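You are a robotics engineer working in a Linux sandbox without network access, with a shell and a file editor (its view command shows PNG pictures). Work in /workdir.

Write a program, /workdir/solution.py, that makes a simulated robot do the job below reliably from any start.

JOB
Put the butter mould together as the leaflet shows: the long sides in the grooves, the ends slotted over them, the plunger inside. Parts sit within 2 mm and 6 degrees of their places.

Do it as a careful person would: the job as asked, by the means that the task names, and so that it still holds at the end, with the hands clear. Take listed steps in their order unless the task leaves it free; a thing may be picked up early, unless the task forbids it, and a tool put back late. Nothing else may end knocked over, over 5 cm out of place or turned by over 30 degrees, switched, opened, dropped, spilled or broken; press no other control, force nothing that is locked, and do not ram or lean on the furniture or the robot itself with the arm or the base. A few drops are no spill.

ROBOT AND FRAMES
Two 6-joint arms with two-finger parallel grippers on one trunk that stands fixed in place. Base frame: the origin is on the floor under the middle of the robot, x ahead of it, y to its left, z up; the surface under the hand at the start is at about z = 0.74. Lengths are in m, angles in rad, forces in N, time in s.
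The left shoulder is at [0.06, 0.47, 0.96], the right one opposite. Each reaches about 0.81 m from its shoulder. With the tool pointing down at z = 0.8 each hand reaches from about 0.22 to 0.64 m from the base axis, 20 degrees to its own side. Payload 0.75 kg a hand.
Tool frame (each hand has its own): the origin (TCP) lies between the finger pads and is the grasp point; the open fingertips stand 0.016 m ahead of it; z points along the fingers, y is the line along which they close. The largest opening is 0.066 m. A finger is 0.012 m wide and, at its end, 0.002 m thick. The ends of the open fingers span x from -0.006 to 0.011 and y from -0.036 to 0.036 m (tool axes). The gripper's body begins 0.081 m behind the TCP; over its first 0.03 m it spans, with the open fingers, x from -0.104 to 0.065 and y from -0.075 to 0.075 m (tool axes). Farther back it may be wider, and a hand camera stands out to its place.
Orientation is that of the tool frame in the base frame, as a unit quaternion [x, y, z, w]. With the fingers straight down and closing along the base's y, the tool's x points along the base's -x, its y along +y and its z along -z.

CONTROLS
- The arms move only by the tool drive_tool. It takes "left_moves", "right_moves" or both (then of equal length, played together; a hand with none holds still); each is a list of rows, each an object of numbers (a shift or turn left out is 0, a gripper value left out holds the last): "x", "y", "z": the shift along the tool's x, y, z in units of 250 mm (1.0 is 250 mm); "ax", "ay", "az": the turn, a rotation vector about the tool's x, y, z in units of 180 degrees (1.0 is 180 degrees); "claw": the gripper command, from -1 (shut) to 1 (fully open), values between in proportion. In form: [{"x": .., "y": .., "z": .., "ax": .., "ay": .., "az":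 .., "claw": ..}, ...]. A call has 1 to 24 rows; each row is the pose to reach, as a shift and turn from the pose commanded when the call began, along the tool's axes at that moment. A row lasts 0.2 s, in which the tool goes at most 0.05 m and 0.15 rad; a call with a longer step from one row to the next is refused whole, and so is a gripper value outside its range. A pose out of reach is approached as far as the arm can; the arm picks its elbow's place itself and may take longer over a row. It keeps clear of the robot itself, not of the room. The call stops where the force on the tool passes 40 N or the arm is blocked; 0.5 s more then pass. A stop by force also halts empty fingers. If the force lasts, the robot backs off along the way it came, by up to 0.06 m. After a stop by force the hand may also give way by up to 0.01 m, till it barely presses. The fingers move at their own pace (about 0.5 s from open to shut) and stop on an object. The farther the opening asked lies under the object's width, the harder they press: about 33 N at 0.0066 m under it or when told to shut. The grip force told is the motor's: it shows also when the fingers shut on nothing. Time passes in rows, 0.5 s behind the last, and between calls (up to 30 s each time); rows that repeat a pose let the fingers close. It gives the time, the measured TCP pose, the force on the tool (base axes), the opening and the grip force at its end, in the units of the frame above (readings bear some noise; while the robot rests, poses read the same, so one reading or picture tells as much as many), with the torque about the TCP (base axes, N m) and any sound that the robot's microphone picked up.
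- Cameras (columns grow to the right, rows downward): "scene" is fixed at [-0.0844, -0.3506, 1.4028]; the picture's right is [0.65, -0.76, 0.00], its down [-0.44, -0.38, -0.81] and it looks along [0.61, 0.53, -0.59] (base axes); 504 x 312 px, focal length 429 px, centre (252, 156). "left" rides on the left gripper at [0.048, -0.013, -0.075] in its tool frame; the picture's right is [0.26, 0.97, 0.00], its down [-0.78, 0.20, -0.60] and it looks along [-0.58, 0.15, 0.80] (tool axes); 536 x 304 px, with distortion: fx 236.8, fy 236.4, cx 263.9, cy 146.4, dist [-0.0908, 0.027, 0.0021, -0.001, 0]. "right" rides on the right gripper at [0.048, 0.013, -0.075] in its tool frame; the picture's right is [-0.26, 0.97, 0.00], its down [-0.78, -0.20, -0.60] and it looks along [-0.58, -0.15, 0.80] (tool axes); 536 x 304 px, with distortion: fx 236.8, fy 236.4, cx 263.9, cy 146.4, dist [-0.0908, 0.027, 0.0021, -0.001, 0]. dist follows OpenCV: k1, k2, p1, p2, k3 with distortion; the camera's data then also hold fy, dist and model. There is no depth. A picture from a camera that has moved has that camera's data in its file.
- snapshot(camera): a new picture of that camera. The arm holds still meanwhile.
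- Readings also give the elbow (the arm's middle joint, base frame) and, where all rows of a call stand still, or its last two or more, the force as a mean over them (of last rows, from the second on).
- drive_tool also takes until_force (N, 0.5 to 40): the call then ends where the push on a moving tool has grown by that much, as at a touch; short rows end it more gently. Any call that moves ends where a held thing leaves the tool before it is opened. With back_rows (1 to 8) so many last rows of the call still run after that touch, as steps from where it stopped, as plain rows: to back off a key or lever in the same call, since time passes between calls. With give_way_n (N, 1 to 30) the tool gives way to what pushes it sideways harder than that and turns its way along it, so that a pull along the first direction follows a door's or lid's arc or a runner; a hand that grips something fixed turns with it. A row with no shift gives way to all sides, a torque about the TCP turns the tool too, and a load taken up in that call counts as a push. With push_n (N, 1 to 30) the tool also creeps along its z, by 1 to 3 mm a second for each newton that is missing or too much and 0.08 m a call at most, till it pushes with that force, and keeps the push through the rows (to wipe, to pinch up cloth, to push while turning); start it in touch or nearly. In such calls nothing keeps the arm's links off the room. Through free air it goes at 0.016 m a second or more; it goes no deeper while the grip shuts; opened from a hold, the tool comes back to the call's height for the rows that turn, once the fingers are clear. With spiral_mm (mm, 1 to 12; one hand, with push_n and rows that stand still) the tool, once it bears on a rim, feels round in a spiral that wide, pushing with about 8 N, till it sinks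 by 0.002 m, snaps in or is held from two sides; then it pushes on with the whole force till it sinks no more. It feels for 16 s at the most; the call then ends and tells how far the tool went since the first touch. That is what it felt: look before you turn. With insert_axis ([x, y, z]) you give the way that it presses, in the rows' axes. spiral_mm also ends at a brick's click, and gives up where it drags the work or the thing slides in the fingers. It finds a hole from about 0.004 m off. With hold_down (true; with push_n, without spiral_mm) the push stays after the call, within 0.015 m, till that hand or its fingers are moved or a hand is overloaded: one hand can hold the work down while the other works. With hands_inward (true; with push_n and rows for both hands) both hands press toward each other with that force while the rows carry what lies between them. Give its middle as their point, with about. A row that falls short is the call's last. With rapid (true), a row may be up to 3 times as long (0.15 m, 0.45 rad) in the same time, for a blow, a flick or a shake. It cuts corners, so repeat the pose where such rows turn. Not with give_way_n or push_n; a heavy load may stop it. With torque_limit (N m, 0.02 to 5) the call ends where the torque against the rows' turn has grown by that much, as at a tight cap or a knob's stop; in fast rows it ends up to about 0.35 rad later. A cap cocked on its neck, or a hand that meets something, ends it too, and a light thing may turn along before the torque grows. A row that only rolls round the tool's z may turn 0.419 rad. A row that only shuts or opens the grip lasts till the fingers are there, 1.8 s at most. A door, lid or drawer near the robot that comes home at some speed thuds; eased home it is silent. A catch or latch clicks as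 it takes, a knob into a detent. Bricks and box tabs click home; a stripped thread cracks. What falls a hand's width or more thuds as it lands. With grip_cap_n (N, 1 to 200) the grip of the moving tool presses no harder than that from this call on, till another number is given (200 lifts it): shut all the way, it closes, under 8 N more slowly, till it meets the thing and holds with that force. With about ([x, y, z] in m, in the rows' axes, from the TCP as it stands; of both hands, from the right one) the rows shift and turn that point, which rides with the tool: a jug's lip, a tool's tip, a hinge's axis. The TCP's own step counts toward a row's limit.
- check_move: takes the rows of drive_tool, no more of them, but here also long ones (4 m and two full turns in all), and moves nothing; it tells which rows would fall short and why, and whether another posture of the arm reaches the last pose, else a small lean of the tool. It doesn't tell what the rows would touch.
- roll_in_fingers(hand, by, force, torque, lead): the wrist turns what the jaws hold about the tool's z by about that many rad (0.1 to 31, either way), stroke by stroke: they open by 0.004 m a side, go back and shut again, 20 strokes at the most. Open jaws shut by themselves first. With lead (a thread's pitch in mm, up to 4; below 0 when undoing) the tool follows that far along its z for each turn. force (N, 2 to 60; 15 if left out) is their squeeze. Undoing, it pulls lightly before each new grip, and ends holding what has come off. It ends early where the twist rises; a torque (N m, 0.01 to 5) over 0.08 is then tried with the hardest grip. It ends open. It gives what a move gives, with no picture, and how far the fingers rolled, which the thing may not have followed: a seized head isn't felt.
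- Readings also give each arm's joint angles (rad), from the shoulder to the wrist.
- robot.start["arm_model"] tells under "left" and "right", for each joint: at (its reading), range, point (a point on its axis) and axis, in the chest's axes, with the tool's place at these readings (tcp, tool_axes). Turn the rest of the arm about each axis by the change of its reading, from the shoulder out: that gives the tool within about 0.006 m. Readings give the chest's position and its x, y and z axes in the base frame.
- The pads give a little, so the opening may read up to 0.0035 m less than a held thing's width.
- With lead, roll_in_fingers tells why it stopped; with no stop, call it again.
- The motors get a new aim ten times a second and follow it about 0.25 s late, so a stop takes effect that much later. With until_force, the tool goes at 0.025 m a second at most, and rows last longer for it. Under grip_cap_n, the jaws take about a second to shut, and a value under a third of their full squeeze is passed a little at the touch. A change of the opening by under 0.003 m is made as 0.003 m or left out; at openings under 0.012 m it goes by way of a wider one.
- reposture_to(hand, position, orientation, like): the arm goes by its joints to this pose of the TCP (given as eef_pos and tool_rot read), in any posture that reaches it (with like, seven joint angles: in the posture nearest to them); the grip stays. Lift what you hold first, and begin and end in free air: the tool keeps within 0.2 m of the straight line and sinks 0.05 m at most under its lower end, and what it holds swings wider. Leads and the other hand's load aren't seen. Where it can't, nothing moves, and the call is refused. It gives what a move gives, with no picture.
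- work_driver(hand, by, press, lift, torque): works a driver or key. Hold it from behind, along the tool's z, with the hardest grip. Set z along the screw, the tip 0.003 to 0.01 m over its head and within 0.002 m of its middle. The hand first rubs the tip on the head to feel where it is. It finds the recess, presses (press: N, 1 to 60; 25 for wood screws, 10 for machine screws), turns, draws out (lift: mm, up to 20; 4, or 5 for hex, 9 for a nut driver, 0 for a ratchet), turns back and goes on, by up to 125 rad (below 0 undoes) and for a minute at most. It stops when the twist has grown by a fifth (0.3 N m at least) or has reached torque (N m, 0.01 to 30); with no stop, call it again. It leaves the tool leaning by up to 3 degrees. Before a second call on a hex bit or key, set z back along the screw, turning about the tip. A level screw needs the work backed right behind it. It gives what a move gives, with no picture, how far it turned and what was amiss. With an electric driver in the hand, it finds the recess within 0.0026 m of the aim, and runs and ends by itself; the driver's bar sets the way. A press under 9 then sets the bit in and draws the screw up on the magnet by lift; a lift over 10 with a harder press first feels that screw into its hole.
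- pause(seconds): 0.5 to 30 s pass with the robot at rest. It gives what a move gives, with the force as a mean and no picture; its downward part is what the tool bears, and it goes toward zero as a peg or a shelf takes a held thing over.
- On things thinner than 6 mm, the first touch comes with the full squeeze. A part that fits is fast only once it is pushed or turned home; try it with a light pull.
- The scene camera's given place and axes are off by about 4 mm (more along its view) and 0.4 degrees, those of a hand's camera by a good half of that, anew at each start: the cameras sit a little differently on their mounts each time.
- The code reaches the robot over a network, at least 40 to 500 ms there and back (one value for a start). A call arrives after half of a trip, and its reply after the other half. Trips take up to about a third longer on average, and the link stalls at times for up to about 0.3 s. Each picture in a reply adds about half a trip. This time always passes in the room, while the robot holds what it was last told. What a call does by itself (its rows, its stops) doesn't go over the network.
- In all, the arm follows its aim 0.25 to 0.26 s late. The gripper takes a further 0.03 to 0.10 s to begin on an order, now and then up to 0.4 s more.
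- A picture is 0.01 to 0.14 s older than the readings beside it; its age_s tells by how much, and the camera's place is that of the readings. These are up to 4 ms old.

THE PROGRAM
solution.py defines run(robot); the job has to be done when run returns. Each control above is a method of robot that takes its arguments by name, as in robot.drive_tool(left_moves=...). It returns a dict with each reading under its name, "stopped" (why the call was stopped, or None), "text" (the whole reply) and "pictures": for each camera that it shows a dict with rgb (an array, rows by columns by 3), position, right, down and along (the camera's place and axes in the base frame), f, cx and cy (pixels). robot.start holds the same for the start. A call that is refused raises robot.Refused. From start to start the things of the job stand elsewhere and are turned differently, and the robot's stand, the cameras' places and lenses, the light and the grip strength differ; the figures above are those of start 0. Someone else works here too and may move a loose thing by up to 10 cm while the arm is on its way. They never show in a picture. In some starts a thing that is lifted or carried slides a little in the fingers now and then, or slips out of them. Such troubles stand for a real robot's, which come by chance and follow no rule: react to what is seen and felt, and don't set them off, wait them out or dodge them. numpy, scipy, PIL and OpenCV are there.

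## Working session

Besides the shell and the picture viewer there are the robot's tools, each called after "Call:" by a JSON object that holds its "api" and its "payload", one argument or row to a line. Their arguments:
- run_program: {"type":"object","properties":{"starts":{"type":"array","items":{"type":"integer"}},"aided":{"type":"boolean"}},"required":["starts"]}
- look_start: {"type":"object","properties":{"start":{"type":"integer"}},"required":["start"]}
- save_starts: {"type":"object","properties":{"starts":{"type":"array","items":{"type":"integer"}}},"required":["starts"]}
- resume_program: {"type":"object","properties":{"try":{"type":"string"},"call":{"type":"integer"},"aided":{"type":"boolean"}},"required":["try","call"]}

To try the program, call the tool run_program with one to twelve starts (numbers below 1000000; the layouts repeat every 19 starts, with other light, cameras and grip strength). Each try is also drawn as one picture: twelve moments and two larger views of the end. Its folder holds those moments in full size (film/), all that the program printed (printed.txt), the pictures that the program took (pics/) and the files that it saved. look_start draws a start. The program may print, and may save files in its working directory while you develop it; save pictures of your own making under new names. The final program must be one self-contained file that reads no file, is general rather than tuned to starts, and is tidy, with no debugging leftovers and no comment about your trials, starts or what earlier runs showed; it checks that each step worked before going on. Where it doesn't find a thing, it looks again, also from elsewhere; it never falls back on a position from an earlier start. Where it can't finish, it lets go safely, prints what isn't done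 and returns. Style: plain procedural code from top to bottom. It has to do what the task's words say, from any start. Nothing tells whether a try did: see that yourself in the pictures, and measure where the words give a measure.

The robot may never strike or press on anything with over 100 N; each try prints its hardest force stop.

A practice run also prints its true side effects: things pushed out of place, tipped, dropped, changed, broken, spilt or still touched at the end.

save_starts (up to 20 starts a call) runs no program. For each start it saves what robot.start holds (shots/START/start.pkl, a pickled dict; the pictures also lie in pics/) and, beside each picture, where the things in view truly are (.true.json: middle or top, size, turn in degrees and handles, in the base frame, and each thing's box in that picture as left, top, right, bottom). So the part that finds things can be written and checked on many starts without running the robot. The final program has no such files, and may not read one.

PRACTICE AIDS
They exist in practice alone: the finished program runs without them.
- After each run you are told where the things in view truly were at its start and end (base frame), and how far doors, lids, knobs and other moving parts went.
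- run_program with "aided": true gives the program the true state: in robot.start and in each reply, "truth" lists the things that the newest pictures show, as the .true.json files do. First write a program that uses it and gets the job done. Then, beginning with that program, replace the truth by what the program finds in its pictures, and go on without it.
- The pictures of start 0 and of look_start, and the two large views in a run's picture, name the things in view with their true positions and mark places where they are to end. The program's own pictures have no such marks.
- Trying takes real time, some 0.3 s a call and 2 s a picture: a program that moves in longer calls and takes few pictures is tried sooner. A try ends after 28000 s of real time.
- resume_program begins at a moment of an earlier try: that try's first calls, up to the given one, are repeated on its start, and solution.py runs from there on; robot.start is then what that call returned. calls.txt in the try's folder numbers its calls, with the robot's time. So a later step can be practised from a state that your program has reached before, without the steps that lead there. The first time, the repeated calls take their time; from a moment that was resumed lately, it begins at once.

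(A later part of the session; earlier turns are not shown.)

```bash
cd /workdir && cat src/p3.py
```

```text
# ---------------------------------------------------------------- the arms

SHOULDER = {"left": np.array([0.06, 0.47, 0.96]), "right": np.array([0.06, -0.47, 0.96])}
UPPER_ARM, FOREARM, HAND = 0.30594, 0.3, 0.2
REACH, WIDEST = 0.59, 66 * MM
TRAVEL_Z = 0.92

# What an arm's readings are off by: each joint's fixed offset, each joint's play (which changes with the posture),
# and the camera's mount. The last six belong to the thing that the arm is measuring itself against.
OFFSET, PLAY, MOUNT, ANCHOR = (slice(i, i + 6) for i in (0, 6, 12, 18))
PLAY_SPREAD = np.array([4, 4, 4, 5, 5, 5]) * 0.001


def tool_at(hand, joints):
    return (shift(*SHOULDER[hand]) @ turn("z", joints[0]) @ turn("y", joints[1]) @ shift(z=UPPER_ARM)
            @ turn("y", joints[2]) @ shift(z=FOREARM) @ turn("z", joints[3]) @ turn("y", joints[4])
            @ turn("z", joints[5]) @ shift(z=HAND))


def wrist_of(hand, tool):
    return tool[:3, 3] - HAND * tool[:3, 2] - SHOULDER[hand]


def joints_for(hand, tool, reach=0.605):
    """The joint angles for a tool pose; one that is too far out is drawn in level."""
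    x, y, z = wrist_of(hand, tool)
    out = min(np.hypot(x, y), np.sqrt(reach ** 2 - z ** 2))
    elbow = np.arccos((out ** 2 + z ** 2 - UPPER_ARM ** 2 - FOREARM ** 2) / (2 * UPPER_ARM * FOREARM))
    shoulder = np.arctan2(out, z) - np.arctan2(FOREARM * np.sin(elbow), UPPER_ARM + FOREARM * np.cos(elbow))
    waist = np.arctan2(y, x)
    rest = inv(turn("z", waist) @ turn("y", shoulder + elbow)) @ tool
    return np.r_[waist, shoulder, elbow, Rotation.from_matrix(rest[:3, :3]).as_euler("ZYZ")]


def read_tool(reply, hand):
    tool = shift(*reply[hand + "_eef_pos"])
    tool[:3, :3] = Rotation.from_quat(reply[hand + "_tool_rot"]).as_matrix()
    return tool


def home_of(robot, hand):
    """A pose up and back on the hand's own side, out of the scene camera's way."""
    shoulder = SHOULDER[hand]
    camera_outside = robot.start["pictures"]["scene"]["position"][1] / shoulder[1] > 1
    swing = -80 * DEG * np.sign(shoulder[1]) * camera_outside
    return shift(*shoulder) @ turn("z", swing) @ shift(0.27, 0, 0.04) @ HALF_TURN @ POINT_DOWN


def make_arm(robot, hand):
    picture, tool = robot.start["pictures"][hand], read_tool(robot.start, hand)
    joints, opening = joints_for(hand, tool), robot.start[hand + "_grip_width"]
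    mount, errors = inv(tool) @ camera_pose(picture), np.zeros(24)
    errors[MOUNT][:2] = find_camera_offset(make_view(picture), mount, opening)
    spread = spread_of([2.5 * DEG] * 6, PLAY_SPREAD, [0.8 * MM, 0.8 * MM, 2 * MM], [0.25 * DEG] * 3, [1] * 6)
    return {"robot": robot, "hand": hand, "mount": mount, "opening": opening, "joints": joints, "goal": joints,
            "aim": joints, "side": np.zeros(6), "trim": np.zeros(6), "miss": np.zeros(6), "settled": False,
            "bias": np.zeros(6), "errors": errors, "spread": spread, "anchor": None, "seen_at": joints,
            "home": home_of(robot, hand)}


def play_kept(arm, joints):
    """How much of the play in the last picture is still there at these joint angles."""
    return np.exp(-norm(joints - arm["seen_at"]) / 0.6)


def reading_error(arm, joints):
    return arm["errors"][OFFSET] + play_kept(arm, joints) * arm["errors"][PLAY]


def true_tool(arm, which="joints"):
    """Where the tool truly is or, for "goal", where it was last sent."""
    return tool_at(arm["hand"], arm[which] + reading_error(arm, arm[which]))


def true_mount(arm):
    return arm["mount"] @ from_vector(arm["errors"][MOUNT])


def true_camera(arm):
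    return true_tool(arm) @ true_mount(arm)


def goal_for(arm, tool):
    """What the joints have to read for the tool to truly be at this pose."""
    joints = joints_for(arm["hand"], tool, REACH + 3 * MM)
    return joints - reading_error(arm, joints - reading_error(arm, joints))


def trailing(arm, joints):
    """By how much the command has to lead the joints: gravity's sag, and friction against the last motion."""
    out = norm(wrist_of(arm["hand"], tool_at(arm["hand"], joints))[:2])
    sag = np.array([0, -43 * out, -9, 0, 0, 0])
    friction = np.array([4, 25 * out, 7, 2.5, 2.5, 4.5])
    return 0.001 * (sag + friction * arm["side"]) + arm["trim"]


def take_readings(arm, reply):
    arm["joints"] = joints_for(arm["hand"], read_tool(reply, arm["hand"])) + arm["bias"]
    arm["opening"], arm["settled"] = reply[arm["hand"] + "_grip_width"], False
    if reply["stopped"]:
        arm["goal"] = arm["aim"] = arm["joints"]
        raise RuntimeError(f"the {arm['hand']} arm was stopped: {reply['stopped']}")


def drive(arm, goals, opening=None):
    """Leads the joints through the goals, one row each, or more where the step is long."""
    hand, aims = arm["hand"], [arm["aim"]]
    for goal in goals:
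        arm["side"] = np.where(abs(goal - arm["goal"]) > 0.0002, np.sign(goal - arm["goal"]), arm["side"])
        arm["goal"] = goal
        last, aim = aims[-1], goal + trailing(arm, goal)
        distance, angle = apart(tool_at(hand, last), tool_at(hand, aim))
        count = int(max(distance / 0.035, angle / 0.11, abs(aim - last).max() / 0.12)) + 1
        aims += list(np.linspace(last, aim, count + 1)[1:])
    grip = {} if opening is None else {"claw": float(2 * opening / WIDEST - 1)}
    for first in range(1, len(aims), 24):
        origin = inv(tool_at(hand, arm["aim"]))
        steps = [to_vector(origin @ tool_at(hand, aim)) / np.repeat([0.25, np.pi], 3) for aim in aims[first:][:24]]
        rows = [dict(zip(("x", "y", "z", "ax", "ay", "az"), step.tolist()), **grip) for step in steps]
        reply = arm["robot"].drive_tool(**{hand + "_moves": rows})
        arm["aim"] = aims[first + len(rows) - 1]
        take_readings(arm, reply)


def straight(arm, start, end, step):
    """Goals along the straight line between two tool poses."""
    vector = to_vector(inv(start) @ end)
    count = int(max(norm(vector[:3]), 0.1 * norm(vector[3:])) / step) + 1
    return [goal_for(arm, start @ from_vector(vector * i / count)) for i in range(1, count + 1)]


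def move(arm, *tools, step=15 * MM):
    """Takes the tool through these poses on straight lines."""
    poses = (true_tool(arm, "goal"),) + tools
    drive(arm, [goal for start, end in zip(poses, tools) for goal in straight(arm, start, end, step)])


def raised(tool, height):
    return shift(z=max(height - tool[2, 3], 0)) @ tool


def travel(arm, tool, opening=None):
    """Up, across over everything on the table, and down to the pose."""
    start, over = true_tool(arm, "goal"), raised(tool, TRAVEL_Z)
    up = straight(arm, start, raised(start, TRAVEL_Z), 25 * MM)
    drive(arm, up + [goal_for(arm, over)] + straight(arm, over, tool, 25 * MM), opening)


def settle(arm, tool, back=(0, 0, 25 * MM), swing=1.0):
    """Comes to the pose from so far back with every joint moving, always the same way, so that friction acts
    the same. At full swing the run-up begins about 15 mm aside."""
    goal = goal_for(arm, tool)
    run_up = goal_for(arm, shift(*back) @ tool) - goal + swing * np.array([20, 9, -20, 25, 15, 30]) * 0.001
    arm["trim"] = np.clip(arm["trim"] + 0.35 * arm["miss"], -0.03, 0.03)
    drive(arm, [goal + run_up * share for share in (1, 1, 1, 0.8, 0.6, 0.45, 0.3, 0.2, 0.1, 0, 0, 0, 0)])
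    arm["miss"], arm["settled"] = goal - arm["joints"], True


def set_fingers(arm, opening):
    """Opens or shuts the fingers with the arm's command left as it is."""
    rows = [{"claw": float(2 * opening / WIDEST - 1)}] * 3
    take_readings(arm, arm["robot"].drive_tool(**{arm["hand"] + "_moves": rows}))


def relax(arm, lift=0.0):
    """Takes the load off a hand that presses on something, without moving it more than by the lift."""
    arm["goal"], arm["side"] = arm["joints"], np.zeros(6)
    drive(arm, [goal_for(arm, shift(z=lift) @ true_tool(arm)) if lift else arm["joints"]])


def renew_aim(arm):
    """Sends the arm, in free air, to where it is already aimed, so that its command is known exactly again."""
    tool = tool_at(arm["hand"], arm["aim"])
    take_readings(arm, arm["robot"].reposture_to(hand=arm["hand"], position=tool[:3, 3].tolist(),
                                                 orientation=Rotation.from_matrix(tool[:3, :3]).as_quat().tolist()))
    arm["trim"] = arm["miss"] = np.zeros(6)


def park(arm):
    if apart(true_tool(arm), arm["home"])[0] > 0.04:
        travel(arm, arm["home"])
        renew_aim(arm)


# ---------------------------------------------------------------- what is where

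def make_things():
    """Each thing's pose is given in the frame of what it is on: the table (None), another thing or a camera.
    A part that is "astray" has fallen or is in the other hand, and may be at any height and tilt."""
    things = {name: {"kind": kind, "on": None, "pose": None} for name, kind in
              (("base", "base"), ("long rack", "block"), ("end rack", "block"), ("plunger", "plunger"))}
    for kind, (number, side) in product(("long", "end"), ((1, 1), (2, -1))):
        things[f"{kind} {number}"] = {"kind": kind, "on": kind + " rack", "pose": shift(0, side * RACK_Y, RACK_FLOOR)}
    return {name: dict(thing, astray=False, last_seen=None, tries=0, pinches=0) for name, thing in things.items()}


def pose_of(cell, name):
    thing = cell["things"][name]
    if thing["on"] in cell["arms"]:
        return true_camera(cell["arms"][thing["on"]]) @ thing["pose"]
    return thing["pose"] if thing["on"] is None else pose_of(cell, thing["on"]) @ thing["pose"]


def things_on(cell, holder):
    return [name for name, thing in cell["things"].items() if thing["on"] == holder and thing["pose"] is not None]


def put_on(cell, name, holder, pose, astray=False):
    """Notes that the thing is at this pose now, on that holder."""
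    if holder in cell["arms"]:
        pose = inv(true_camera(cell["arms"][holder])) @ pose
    elif holder:
        pose = inv(pose_of(cell, holder)) @ pose
    cell["things"][name].update(on=holder, pose=pose, astray=astray)
    drop_anchor(cell["arms"].values(), name)


def drop_anchor(arms, name):
    for arm in arms:
        if arm["anchor"] == name:
            arm["anchor"] = None


def forget(cell, name):
    """Notes that the thing has to be looked for."""
    thing = cell["things"][name]
    if cell["things"].get(thing["on"], thing)["pose"] is not None:
        thing["last_seen"] = pose_of(cell, name)
    thing.update(on=None, pose=None)


def lose(cell, name):
    """Gives up on a thing that doesn't show as expected: first on what stood on it, the next time on itself."""
    for part in things_on(cell, name) or [name]:
        forget(cell, part)
    drop_anchor(cell["arms"].values(), name)
    raise RuntimeError(f"the {name} isn't as it was")


def is_part(thing):
    return thing["kind"] not in ("base", "block")


def lost_parts(cell):
    return [name for name, thing in cell["things"].items() if is_part(thing) and thing["pose"] is None]


def fallen_on_base(cell):
    """The fallen parts that lie where the mould is to be."""
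    def in_mould(name):
        points = carry(inv(pose_of(cell, "base")) @ pose_of(cell, name), shape_of(cell, name)["points"])
        return (abs(points[:, :2]) < [80 * MM, 58 * MM]).all(1).any()

    return [name for name in things_on(cell, None) if cell["things"][name]["astray"] and in_mould(name)]


def shape_of(cell, name, without=None):
    """The thing's shape together with what stands on it."""
    kind = cell["things"][name]["kind"]
    load = [cell["things"][other] for other in things_on(cell, name) if other != without]
    if kind == "base":
        filled = [np.sign(thing["pose"][1, 3]) for thing in load if thing["kind"] == "long"]
        own = base_shape([side * GROOVE_Y for side in (1, -1) if side not in filled])
    else:
        own = SHAPES[kind]
    return join((own, np.eye(4)), *[(SHAPES[thing["kind"]], thing["pose"]) for thing in load])


def bodies_around(cell, name, frame=np.eye(4)):
    """All else that is known, as (shape, pose in that frame)."""
    names = [other for holder in (None, "left", "right") for other in things_on(cell, holder) if other != name]
    return [(shape_of(cell, other, name), inv(frame) @ pose_of(cell, other)) for other in names]


def clearance(cell, name, pose):
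    """How far the thing would be, at this pose, from all else that is known."""
    own = cKDTree(carry(pose, shape_of(cell, name)["points"][::5])[:, :2])
    return min((own.query(carry(body, shape["points"][::5])[:, :2])[0].min()
                for shape, body in bodies_around(cell, name)), default=1.0)


def other_arm(cell, arm):
    return cell["arms"]["right" if arm["hand"] == "left" else "left"]


# ---------------------------------------------------------------- looking

def take_view(cell, arm):
    """A picture from the hand. The place that comes with it counts for more than the readings of a move, which
    are brought into line with it whenever the arm has settled."""
    picture = arm["robot"].snapshot(camera=arm["hand"])["pictures"][arm["hand"]]
    joints = joints_for(arm["hand"], camera_pose(picture) @ inv(arm["mount"]))
    if arm["settled"]:
        arm["bias"], arm["miss"] = arm["bias"] + 0.7 * (joints - arm["joints"]), arm["goal"] - joints
    arm["joints"] = joints
    kept = np.ones(24)
    kept[PLAY] = play_kept(arm, arm["joints"])
    arm["errors"] *= kept
    arm["spread"] *= np.outer(kept, kept)
    arm["spread"][PLAY, PLAY] += spread_of(PLAY_SPREAD) * (1.1 - kept[PLAY] ** 2)
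    arm["seen_at"] = arm["joints"]
    view, other = make_view(picture), other_arm(cell, arm)
    hide_fingers(view, inv(true_mount(arm)), arm["opening"])
    if apart(true_tool(arm), true_tool(other))[0] < 0.18:
        hide_fingers(view, inv(true_camera(arm)) @ true_tool(other), other["opening"], 20)
    return view


def loosen(cell, arm, name, distance, angle):
    """Lets the arm's next measurements find the thing about that far from where it was."""
    if arm["anchor"] != name:
        arm["spread"][ANCHOR], arm["spread"][:, ANCHOR], arm["anchor"] = 0, 0, name
        arm["spread"][ANCHOR, ANCHOR] = spread_of(0, 0, 0.2 * MM, 0.05 * DEG, 0.05 * DEG, 0)
    free = cell["things"][name]["astray"]
    arm["spread"][ANCHOR, ANCHOR] += spread_of(distance, distance, free * distance, [free * angle] * 2, angle)


def expected_sight(arm, errors, pose):
    """The thing's pose in the camera's frame, given the arm's errors, and how it changes with each of them."""
    def sight(errors):
        tool = tool_at(arm["hand"], arm["joints"] + errors[OFFSET] + errors[PLAY])
        return inv(tool @ arm["mount"] @ from_vector(errors[MOUNT])) @ pose @ from_vector(errors[ANCHOR])

    seen = sight(errors)
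    return seen, np.array([to_vector(inv(seen) @ sight(errors + nudge)) for nudge in 1e-6 * np.eye(24)]).T / 1e-6


def calibrate(arm, thing, fit):
    """A Kalman update of the arm's errors and of the thing's pose from where the picture shows the thing."""
    errors = arm["errors"]
    for _ in range(3):
        seen, slope = expected_sight(arm, errors, thing["pose"])
        spread = slope @ arm["spread"] @ slope.T
        gain = arm["spread"] @ slope.T @ inv(spread)
        errors = arm["errors"] + gain @ (to_vector(inv(seen) @ fit["pose"]) + slope @ (errors - arm["errors"]))
    rest = np.eye(24) - gain @ slope
    arm["spread"] = rest @ arm["spread"] @ rest.T + gain @ fit["spread"] @ gain.T
    pose = thing["pose"] @ from_vector(errors[ANCHOR])
    thing["pose"] = pose if thing["astray"] else pose @ shift(z=TABLE_Z - pose[2, 3])
    arm["errors"] = np.r_[errors[:ANCHOR.start], np.zeros(6)]


def centre_fingers(arm, point):
    """A Kalman update of the camera's mount from a point, in the camera's frame, midway between the fingers."""
    def aside(errors):
        return carry(arm["mount"] @ from_vector(errors[MOUNT]), point)[1]

    slope = np.array([aside(arm["errors"] + nudge) - aside(arm["errors"]) for nudge in 1e-6 * np.eye(24)]) / 1e-6
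    gain = arm["spread"] @ slope / (slope @ arm["spread"] @ slope + (0.2 * MM) ** 2)
    gain[ANCHOR] = 0
    arm["errors"] = arm["errors"] - gain * aside(arm["errors"])
    rest = np.eye(24) - np.outer(gain, slope)
    arm["spread"] = rest @ arm["spread"] @ rest.T + np.outer(gain, gain) * (0.2 * MM) ** 2


def trusted(cell, view, name):
    """The view as far as it counts for this thing. While parts may cover the base, only its outline does."""
    if name == "base" and (lost_parts(cell) or cell["things"][name]["pose"] is None or fallen_on_base(cell)):
        return dict(view, valid=view["valid"] & grow(view["table"], 14))
    return view


def fit_thing(cell, arm, view, name, start=None):
    """Fits a thing with all that stands on it."""
    thing, shape = cell["things"][name], shape_of(cell, name)
    guess, slope = expected_sight(arm, arm["errors"], thing["pose"])
    spread = slope @ arm["spread"] @ slope.T
    if name == "plunger" and thing["astray"]:
        shape = with_knob(view, shape, guess if start is None else start)
    fit = fit_edges(trusted(cell, view, name), shape, guess, spread, bodies_around(cell, name, true_camera(arm)),
                    start=start)
    off = to_vector(inv(guess) @ fit["pose"])
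    fit["surprise"] = np.sqrt(off @ inv(spread) @ off)
    fit["merit"] = fit["match"] * (fit["support"] > 20 and fit["surprise"] < 5)
    return fit


def sight(cell, arm, view, name):
    """Measures a thing on the table in this view, also if it has been moved. Tells whether it was found."""
    thing, camera, shape = cell["things"][name], true_camera(arm), shape_of(cell, name)
    drop_anchor([other_arm(cell, arm)], name)
    if arm["anchor"] != name:
        loosen(cell, arm, name, 8 * MM, (4 if thing["astray"] else 2) * DEG)
    before, spread, others = thing["pose"], arm["spread"].copy(), bodies_around(cell, name, camera)
    fit = fit_thing(cell, arm, view, name)
    if fit["merit"] < 0.87:
        near = search_near(view, camera, colour_evidence(view, others), shape, before, np.arange(-12, 13, 4) * DEG, 50)
        fit = max(fit, fit_thing(cell, arm, view, name, inv(camera) @ near[1]), key=lambda fit: fit["merit"])
    if fit["merit"] < 0.8:
        loosen(cell, arm, name, *((20 * MM, 15 * DEG) if thing["astray"] else (0.2, 1.0)))
        for _, pose in [near] + ([] if thing["astray"] else search_table(view, camera, shape, others)[:2]):
            thing["pose"] = pose if pose[:3, 0] @ before[:3, 0] > 0 else pose @ HALF_TURN
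            elsewhere = fit_thing(cell, arm, view, name)
            if elsewhere["merit"] > max(0.75, fit["merit"] + 0.1):
                fit = elsewhere
                break
        else:
            thing["pose"], arm["spread"] = before, spread
    if fit["merit"] > 0.55:
        calibrate(arm, thing, fit)
    return fit["merit"] > 0.55


def measure_part(cell, arm, view, name, spread, slides, pivot=np.eye(4)):
    """Fits one part by itself, in the camera's frame: where it should be or, if that is clearly better, after one
    of the slides. The spread and the slides are given in the pivot's frame."""
    camera, shape = true_camera(arm), SHAPES[cell["things"][name]["kind"]]
    expected, others = inv(camera) @ pose_of(cell, name), bodies_around(cell, name, camera)
    axes = np.kron(np.eye(2), pivot[:3, :3])
    axes[:3, 3:] = np.cross(pivot[:3, 3], pivot[:3, :3].T).T
    stay = fit_edges(view, shape, expected, axes @ spread @ axes.T, others, (5, 4, 3, 2.5))
    if stay["even"] < 0.87:
        loose = axes @ (spread + spread_of(1.5 * MM, 0, 4 * MM, 0.5 * DEG, 3 * DEG, 0.3 * DEG)) @ axes.T
        best = max((fit_edges(view, shape, expected @ pivot @ slide @ inv(pivot), loose, others) for slide in slides),
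                   key=lambda fit: fit["even"])
        if best["even"] > max(stay["even"] + 0.15, 0.75) and best["support"] > stay["support"]:
            return dict(best, slid=True)
    return dict(stay, slid=False)


def search_upright(cell, view, camera, name):
    """Looks in this view for a thing that stands anywhere on the table. Gives the best (match, pose)."""
    shape, others, last = shape_of(cell, name), bodies_around(cell, name, camera), cell["things"][name]["last_seen"]
    starts, found = [pose for score, pose in search_table(view, camera, shape, others) if score > 0.35], [(0, None)]
    if last is not None:
        view, starts = trusted(cell, view, name), starts + [last]
    for pose in starts:
        reach = max(3, 4 * MM * view["focal"] / norm(pose[:3, 3] - camera[:3, 3]))
        fit = fit_edges(view, shape, inv(camera) @ pose, spread_of(0.01, 0.01, 0.003, 0.02, 0.02, 0.1), others,
                        (reach, reach, 3, 2.5, 2))
        if last is None or fit["support"] > 20:
            pose, known = camera @ fit["pose"], 0 if last is None else yaw_of(last)
            found.append((fit["match"], on_table(*pose[:2, 3], known + wrap(yaw_of(pose) - known, np.pi))))
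    return max(found, key=lambda item: item[0])


def ways_to_lie(kind):
    """How a fallen part may have come to rest: (roll, pitch, height of its foot)."""
    if kind == "plunger":
        ways = [(0, 0, 0), (102, 0, 0), (0, 118, 0), (25, 0, 0), (0, 20, 0), (75, 0, 0), (0, 0, 22), (102, 0, 22),
                (0, 0, 75), (20, 0, 55), (0, 15, 55)]
    else:
        ways = [(90, 0, 0), (90, 0, 22), (90, 0, 72), (90, 15, 0), (90, -15, 0), (0, 0, 8), (0, 15, 8), (30, 0, 0),
                (60, 0, 0), (120, 0, 0), (150, 0, 0), (60, 0, 22), (120, 0, 22), (0, 0, 18), (0, 0, 48), (0, 0, 75),
                (0, 25, 22), (0, 25, 60), (0, 45, 22)]
    return [resting(SHAPES[kind], turn("y", pitch * DEG) @ turn("x", roll * DEG), height * MM)
            for roll, pitch, height in ways]


def search_astray(cell, view, camera, name, point, hints):
    """Looks in this view for a part that may lie anywhere and anyhow: by its colour, by its edges around the point,
    and at the poses hinted at. Gives the likeliest pose, or None."""
    kind = cell["things"][name]["kind"]
    shape, others, rests = SHAPES[kind], bodies_around(cell, name, camera), ways_to_lie(kind)
    by_colour = [item for rest in rests for item in search_table(view, camera, shape, others, rest)[:2]]
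    starts = [pose for score, pose in by_colour if score > 0.3] + hints
    starts += [pose for _, pose in scan_edges(view, camera, shape, others, rests, point)[:35]]
    starts += [thing["last_seen"] for thing in cell["things"].values()
               if thing["kind"] == kind and thing["last_seen"] is not None]
    overturn = shift(*middle_of(shape)) @ turn("x", np.pi) @ shift(*-middle_of(shape))
    evidence, found = colour_evidence(view, others), []
    for start, flip in product(starts, [np.eye(4)] if kind == "plunger" else [np.eye(4), overturn]):
        fit = {"pose": inv(camera) @ start @ flip}
        for reaches in ((10, 10, 7, 5), (5, 4, 3, 2.5)):
            fit = fit_edges(view, shape, fit["pose"], spread_of([10 * MM] * 3, [10 * DEG] * 3), others, reaches)
        pose = camera @ fit["pose"]
        foot = heights(shape, pose).min() - TABLE_Z
        rests = abs(foot) < 10 * MM or (0 < foot < 0.09 and clearance(cell, name, pose) < 30 * MM)
        buried = inside(carry(fit["pose"], (shape["points"] + middle_of(shape)) / 2), others).mean() > 0.4
        if rests and not buried and fit["even"] > 0.75 and fit["support"] > 20:
            colours = slide_shape(view, evidence, shape, fit["pose"], 1)[0]
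            found.append((fit["even"] + fit["match"] + colours / 4 + min(fit["support"], 60) / 100, pose))
    return max(found, key=lambda item: item[0])[1] if found else None


def survey(cell, names):
    """Looks for these things with the scene camera. Since they look alike from afar, the clearest is noted first."""
    for arm in cell["arms"].values():
        park(arm)
    picture = cell["robot"].snapshot(camera="scene")["pictures"]["scene"]
    view, camera = make_view(picture), camera_pose(picture)
    missing = [name for name in names if cell["things"][name]["pose"] is None]
    while missing:
        found = {name: search_upright(cell, view, camera, name) for name in missing}
        name = max(missing, key=lambda name: found[name][0])
        if found[name][0] < 0.55:
            return
        put_on(cell, name, None, found[name][1])
        missing.remove(name)


def facing(arm, pose):
    """The pose, or the same turned by half, whichever has its x axis toward the arm's shoulder."""
    return pose if pose[:2, 0] @ (SHOULDER[arm["hand"]] - pose[:3, 3])[:2] > 0 else pose @ HALF_TURN


def reaches(arm, tool, rise=0.0):
    return norm(wrist_of(arm["hand"], shift(z=rise) @ tool)) < REACH


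def strain(arm, tool):
    """How near the pose takes the arm to the end of its reach or of a wrist joint's range: 1 at the very end."""
    roll, bend, spin = joints_for(arm["hand"], tool)[3:]
    out = norm(wrist_of(arm["hand"], tool))
    return max(abs(out - 0.39) / (REACH - 0.39), abs(roll) / 2.8, abs(bend - 1.2) / 0.9, abs(spin) / 2.8)


def viewpoint(arm, point, heading, distance):
    """A tool pose that shows the point clear of the fingers, from the heading's side as far as the arm allows."""
    x, y, _ = SHOULDER[arm["hand"]] - point
    for share in (1, 0.75, 0.5, 0.25, 0):
        for lean in np.arange(0, 46 - 30 * share, 5) * DEG:
            tool = turn("z", np.arctan2(y, x) + share * wrap(heading - np.arctan2(y, x))) @ POINT_DOWN
            tool = tool @ turn("y", -lean)
            tool[:3, 3] = point - carry(tool @ arm["mount"], distance * np.array([0, -0.18, 0.984]))
            if reaches(arm, tool):
                return tool
    return tool


def view_from_above(cell, arm, point, distance, swing=0.0):
    """Takes a picture of the point, from the shoulder's side or so far round from there."""
    x, y, _ = SHOULDER[arm["hand"]] - point
    laden = bool(things_on(cell, arm["hand"]))
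    park(other_arm(cell, arm))
    travel(arm, viewpoint(arm, point, np.arctan2(y, x) + swing, max(distance, 0.31 * laden)), None if laden else WIDEST)
    return take_view(cell, arm)


def nearest_arm(cell, point):
    return cell["arms"]["left" if point[1] > 0 else "right"]


def sight_neighbours(cell, arm, view, name, point):
    """Measures the other things around the point, as far as they show."""
    for other in things_on(cell, None):
        if other != name and norm(pose_of(cell, other)[:2, 3] - point[:2]) < 0.17:
            sight(cell, arm, view, other)


def search_around(cell, name, point, distance, swing, hints):
    """Looks for the thing in a picture of this point. Gives its pose, or None."""
    arm = nearest_arm(cell, point)
    view = view_from_above(cell, arm, np.array(point), distance, swing)
    if is_part(cell["things"][name]):
        sight_neighbours(cell, arm, view, name, point)
        return search_astray(cell, view, true_camera(arm), name, point, hints)
    match, pose = search_upright(cell, view, true_camera(arm), name)
    return pose if match > 0.75 else None


def alike(shape, a, b):
    """Whether two poses put the shape in about the same place, whichever way round."""
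    middle = middle_of(shape)
    return norm(carry(a, middle) - carry(b, middle)) < 25 * MM and abs(np.diag(inv(a) @ b)).min() > 0.9


def locate(cell, name):
    """If the thing's place isn't known, looks for it where it was last, at the base and all over the table. Other
    parts' edges and the leaflet's drawings can look like it, so a find has to be borne out from another side."""
    thing, shape = cell["things"][name], shape_of(cell, name)
    if thing["pose"] is not None:
        return
    stops = [(x, y, 0.36, 0) for x, y in ((0.5, 0.15), (0.52, 0.55), (0.55, -0.15), (0.34, 0.3), (0.34, -0.05),
                                          (0.6, 0.35), (0.34, 0.62))]
    for spot, swings in ((cell["things"]["base"]["pose"], [0]), (thing["last_seen"], [0, 0.9, -0.9])):
        stops = [(*spot[:2, 3], 0.27, swing) for swing in swings if spot is not None] + stops
    for x, y, distance, swing in stops:
        pose = search_around(cell, name, (x, y, TABLE_Z + 0.05), distance, swing, [])
        for other_side in [side for side in (0.9, -0.9, 0) if side != swing and pose is not None]:
            again = search_around(cell, name, carry(pose, middle_of(shape)), 0.27, other_side, [pose])
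            if again is not None and alike(shape, pose, again):
                put_on(cell, name, None, again, astray=is_part(thing))
                say("NOTE found", name, fmt(again))
                return
            pose = pose if again is None else again
    raise RuntimeError(f"the {name} wasn't found")


def look_for(cell, arm, name):
    """Measures a thing with the hand's camera and gives the view, or None. Looks again, also from elsewhere."""
    for swing, distance in ((0, 0.24), (0.7, 0.3), (-0.7, 0.3), (0, 0.24)):
        expected = carry(pose_of(cell, name), middle_of(shape_of(cell, name)))
        view = view_from_above(cell, arm, expected, distance, swing)
        found = sight(cell, arm, view, name)
        if found and norm(carry(pose_of(cell, name), middle_of(shape_of(cell, name))) - expected) < 20 * MM:
            return view
    return None


def look_at(cell, arm, name):
    return look_for(cell, arm, name) or lose(cell, name)
```

```bash
cd /workdir && cat src/p1.py; cat dev/sum.py; cat dev/t_fin2.py
```

```text
"""Puts the butter mould together: long sides, ends, plunger.

The parts are found by colour and then measured by fitting their edges in the hand cameras' pictures. The same
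measurements calibrate the arms. The left hand does all the fitting; what it can't reach is brought to it first.
Poses are 4x4 matrices in the robot's base frame. A part's frame has its origin in the middle of its underside,
x along its length and z up.
"""
from itertools import combinations, product

import cv2
import numpy as np
from numpy.linalg import inv, norm
from scipy.spatial import cKDTree
from scipy.spatial.transform import Rotation

MM = 0.001
DEG = np.pi / 180
TABLE_Z = 0.74


# ---------------------------------------------------------------- poses

def shift(x=0.0, y=0.0, z=0.0):
    pose = np.eye(4)
    pose[:3, 3] = x, y, z
    return pose


def turn(axis, angle):
    i, j = {"x": (1, 2), "y": (2, 0), "z": (0, 1)}[axis]
    pose = np.eye(4)
    pose[i, i] = pose[j, j] = np.cos(angle)
    pose[j, i] = np.sin(angle)
    pose[i, j] = -pose[j, i]
    return pose


def from_vector(vector):
    """The pose of a shift and a rotation vector."""
    pose = shift(*vector[:3])
    pose[:3, :3] = Rotation.from_rotvec(vector[3:]).as_matrix()
    return pose


def to_vector(pose):
    return np.r_[pose[:3, 3], Rotation.from_matrix(pose[:3, :3]).as_rotvec()]


def carry(pose, points):
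    return points @ pose[:3, :3].T + pose[:3, 3]


def on_table(x, y, yaw):
    return shift(x, y, TABLE_Z) @ turn("z", yaw)


def yaw_of(pose):
    return np.arctan2(pose[1, 0], pose[0, 0])


def wrap(angle, period=2 * np.pi):
    return (angle + period / 2) % period - period / 2


def apart(a, b):
    """Distance and angle between two poses."""
    vector = to_vector(inv(a) @ b)
    return norm(vector[:3]), norm(vector[3:])


def spread_of(*deviations):
    return np.diag(np.square(np.hstack(deviations)))


HALF_TURN = turn("z", np.pi)
ACROSS = turn("z", np.pi / 2)
POINT_DOWN = turn("x", np.pi)


# ---------------------------------------------------------------- shapes of the things

TABLE, WOOD, BLOCK, GROOVE = range(4)
THICK = 10 * MM
BASE_TOP = 22 * MM
GROOVE_Y, GROOVE_WIDTH, GROOVE_LENGTH, GROOVE_DEPTH = 33.1 * MM, 11.1 * MM, 152.5 * MM, 7 * MM
NOTCH_X = 55 * MM
LONG_LENGTH, LONG_HEIGHT = 149.6 * MM, 60 * MM
END_LENGTH, END_HEIGHT = 112 * MM, 52.6 * MM
PLUNGER_LENGTH, PLUNGER_WIDTH, PLATE, STEM, KNOB = 99 * MM, 55 * MM, 11 * MM, 18 * MM, 29 * MM
RACK_Y, RACK_FLOOR = 28 * MM, 8 * MM


def box(x0, x1, y0, y1, z0, z1):
    return np.array([[x0, y0, z0], [x1, y1, z1]])


def corners(block):
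    return np.array([[x, y, z] for x in block[:, 0] for y in block[:, 1] for z in block[:, 2]])


def box_edges(block):
    points = corners(block)
    return [(points[i], points[i + step]) for step in (1, 2, 4) for i in range(8) if not i & step]


def make_shape(edges, boxes, stuff):
    """A shape is points along its edges, for fitting, and boxes of some stuff, for what hides what."""
    points, tangents = [], []
    for a, b in edges:
        count = int(norm(b - a) / (MM if abs(norm(b - a) - THICK) < 1.05 * MM else 2 * MM))
        points += [a + (b - a) * i / count for i in range(1, count)]
        tangents += [(b - a) / norm(b - a)] * max(count - 1, 0)
    return {"points": np.array(points), "tangents": np.array(tangents), "boxes": np.array(boxes),
            "stuff": np.array(stuff)}


def join(*parts):
    """One shape out of (shape, pose) pairs that stand square to each other."""
    return {"points": np.vstack([carry(pose, shape["points"]) for shape, pose in parts]),
            "tangents": np.vstack([shape["tangents"] @ pose[:3, :3].T for shape, pose in parts]),
            "boxes": np.vstack([np.sort(carry(pose, shape["boxes"]), axis=1) for shape, pose in parts]),
            "stuff": np.concatenate([shape["stuff"] for shape, _ in parts])}


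def middle_of(shape):
    return (shape["boxes"][:, 0].min(0) + shape["boxes"][:, 1].max(0)) / 2


def heights(shape, pose):
    return carry(pose, np.vstack([corners(block) for block in shape["boxes"]]))[:, 2]


def resting(shape, turned, height=0.0):
    """The shape's pose when it is turned like this, with its middle over the origin and its foot at the height."""
    return shift(*-carry(turned, middle_of(shape))[:2], height - heights(shape, turned).min()) @ turned


def board_shape(length, height, notch_x, notches_up):
    """A board on its edge, with two chamfered notches."""
    half, gap, lead, floor, neck = length / 2, 5.55 * MM, 7.2 * MM, height - 26.8 * MM, height - 3 * MM
    outline = [(-half, 0), (half, 0), (half, height)]
    for x in (notch_x, -notch_x):
        outline += [(x + lead, height), (x + gap, neck), (x + gap, floor), (x - gap, floor), (x - gap, neck),
                    (x - lead, height)]
    outline = np.array(outline + [(-half, height)])
    faces = [np.insert(outline, 1, y, axis=1) for y in (-THICK / 2, THICK / 2)]
    edges = [pair for face in faces for pair in zip(face, np.roll(face, 1, axis=0))] + list(zip(*faces))
    spans = [(-half, half, floor)]
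    for side, top in ((gap, neck), (lead, height)):
        spans += [(-half, -notch_x - side, top), (side - notch_x, notch_x - side, top), (notch_x + side, half, top)]
    boxes = [box(x0, x1, -THICK / 2, THICK / 2, 0, top) for x0, x1, top in spans]
    shape = make_shape(edges, boxes, [WOOD] * len(boxes))
    return shape if notches_up else join((shape, shift(z=height) @ turn("x", np.pi)))


def base_shape(open_grooves):
    slab = box(-94.3 * MM, 94.3 * MM, -66.8 * MM, 66.8 * MM, 0, BASE_TOP)
    grooves = [box(-GROOVE_LENGTH / 2, GROOVE_LENGTH / 2, y - GROOVE_WIDTH / 2, y + GROOVE_WIDTH / 2,
                   BASE_TOP - MM, BASE_TOP + 0.02 * MM) for y in open_grooves]
    rims = [(a, b) for groove in grooves for a, b in box_edges(groove) if min(a[2], b[2]) > BASE_TOP]
    return make_shape(box_edges(slab) + rims, [slab] + grooves, [WOOD] + [GROOVE] * len(grooves))


def plunger_shape():
    plate = box(-PLUNGER_LENGTH / 2, PLUNGER_LENGTH / 2, -PLUNGER_WIDTH / 2, PLUNGER_WIDTH / 2, 0, PLATE)
    boxes = [plate]
    for radius, z0, z1 in ((STEM / 2, PLATE, 67 * MM), (KNOB / 2, 67 * MM, 85 * MM)):
        for a, b in ((0.97, 0.35), (0.73, 0.73), (0.35, 0.97)):
            boxes.append(box(-a * radius, a * radius, -b * radius, b * radius, z0, z1))
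    return make_shape(box_edges(plate), boxes, [WOOD] * len(boxes))


def block_shape():
    slab = box(-45 * MM, 45 * MM, -50 * MM, 50 * MM, 0, 20 * MM)
    return make_shape(box_edges(slab), [slab], [BLOCK])


SHAPES = {"long": board_shape(LONG_LENGTH, LONG_HEIGHT, NOTCH_X, True),
          "end": board_shape(END_LENGTH, END_HEIGHT, 33.5 * MM, False),
          "plunger": plunger_shape(),
          "block": block_shape()}

# The plunger's knob, a short cylinder with a domed top, as points on its surface.
KNOB_PROFILE = [(15, 66)] + [(15 * np.cos(angle), 79 + 8.5 * np.sin(angle)) for angle in np.arange(0, 80, 10) * DEG]
KNOB_POINTS = MM * np.array([(radius * np.cos(angle), radius * np.sin(angle), z)
                             for radius, z in KNOB_PROFILE for angle in np.arange(0, 360, 7.5) * DEG])

# One finger as convex hulls in the tool frame, y counted outward from its pad.
FINGER = [MM * np.array(hull) for hull in (
    [(8.3, 0.2, 16.6), (-1.9, 0.1, 15.7), (6, 2, 16), (-5.8, 2.5, 15.9), (-25.2, 6.6, -48.9), (16.4, 23, -28.5),
     (2.8, 25.8, -24.8), (11.2, 1.3, -22.6)],
    [(17.3, 3.8, -43.8), (25, 6, -45), (27, 7, -52), (-5.6, 7.3, -45.9), (14, 25, -33), (18.1, 25, -34.2),
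     (26.9, 25.8, -46.6), (27.2, 26, -52.4), (-13.5, 24.8, -38.4)],
    [(27, 7, -52), (27.7, 25.6, -53.3), (10.4, 3.2, -73.8), (12.5, 29.2, -65.3), (-24.6, 6.3, -50.5),
     (-7.3, 1.5, -71.4)])]
FINGERTIP = 16 * MM
FINGER_POINTS = np.vstack([np.linspace(a, b, 12) for hull in FINGER for a, b in combinations(hull, 2)])
BODY_POINTS = np.vstack([np.linspace(a, b, 25) for a, b in
                         combinations(corners(MM * box(-104, 65, -75, 75, -111, -81)), 2)])


def hand_points(tool, opening):
    fingers = [(FINGER_POINTS + [0, opening / 2, 0]) * [1, side, 1] for side in (1, -1)]
    return carry(tool, np.vstack(fingers + [BODY_POINTS]))


def inside(points, bodies):
    """Which of the points lie in one of the (shape, pose) bodies."""
    hit = np.zeros(len(points), bool)
    for shape, pose in bodies:
        local = carry(inv(pose), points)[:, None]
        hit |= ((local > shape["boxes"][:, 0] - MM) & (local < shape["boxes"][:, 1] + MM)).all(2).any(1)
    return hit


def collides(points, bodies):
    return points[:, 2].min() < TABLE_Z - 2 * MM or inside(points, bodies).any()
"sum.py runprefix : one block per try"
import sys,glob,re
for d in sorted(glob.glob('/workdir/runs/%s_start*'%sys.argv[1]),key=lambda d:int(d.split('start')[1])):
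    L=open(d+'/dbg.txt').read().splitlines();out=[];last={}
    for l in L:
        w=l.split()
        if w[2]=='SEAT': out.append(w[3][0]+w[-1])
        if w[2] in('TROUBLE','STOP','NOTE'): out.append('<%s %s>'%(w[0],' '.join(w[3:])[:70]))
        if 'SLID' in l: out.append('s%s'%w[1])
        if w[2]=='INSPECT': m=re.findall(r'\[(.*?)\]',l); v=[float(x) for x in m[0].split()]; last[' '.join(l.split('INSPECT')[1].split('[')[0].split())]=v
    err=[l for l in open(d+'/printed.txt').read().splitlines() if 'Error' in l]
    print(d.split('/')[-1],L[-1].split()[0],' '.join(out),'|',' '.join('%s(%.1f,%.1f)'%(k[0],v[0],v[1]) for k,v in last.items()),err[-1:] or '')
"inspection error in world axes, and the last inspection's offsets"
import sys,pickle,re,glob
exec(''.join(open('/workdir/src/p%d.py'%i).read() for i in (1,2,3)))
np.set_printoptions(linewidth=220,suppress=True,precision=2)
R={};LAST={}
for d in sorted(sum((glob.glob('/workdir/runs/%s_start*'%p) for p in sys.argv[1:]),[])):
    S=pickle.load(open(d+'/state.pkl','rb'));B=None;r={};last={}
    for l in open(d+'/dbg.txt'):
        if 'CHECKPOINT inspect' in l: B=[s for s in S if s[0]==int(l.split()[0][1:]) and s[1]=='inspect'][0][3]['things']['base']['pose']
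        if 'INSPECT' in l and 'TRUE' in l:
            k=l.split()[3];e,t=[np.array([float(x) for x in m.split()])[:3] for m in re.findall(r'\[(.*?)\]',l)]
            F=B@(ACROSS if k=='end' else np.eye(4));w=F[:3,:3]@(e-t)
            r.setdefault(k,[]).append(w); last[' '.join(l.split()[3:5]).replace(' [','').split('[')[0][:7]]=(k,F[:3,:3]@e,F[:3,:3]@t)
    for k,v in r.items(): R.setdefault(k,[]).append(np.mean(v,0))
    LAST[d[-11:]]=last
bias={k:np.mean(v,0) for k,v in R.items()}
for k,v in R.items(): print(k,'world bias',np.mean(v,0),'sd',np.std(v,0))
for d,last in LAST.items(): print(d,' | '.join('%s %.1f/%.1f/%.1f'%(k[0],norm(e[:2]),norm((e-bias[k])[:2]),norm(t[:2])) for k,e,t in last.values()))
```

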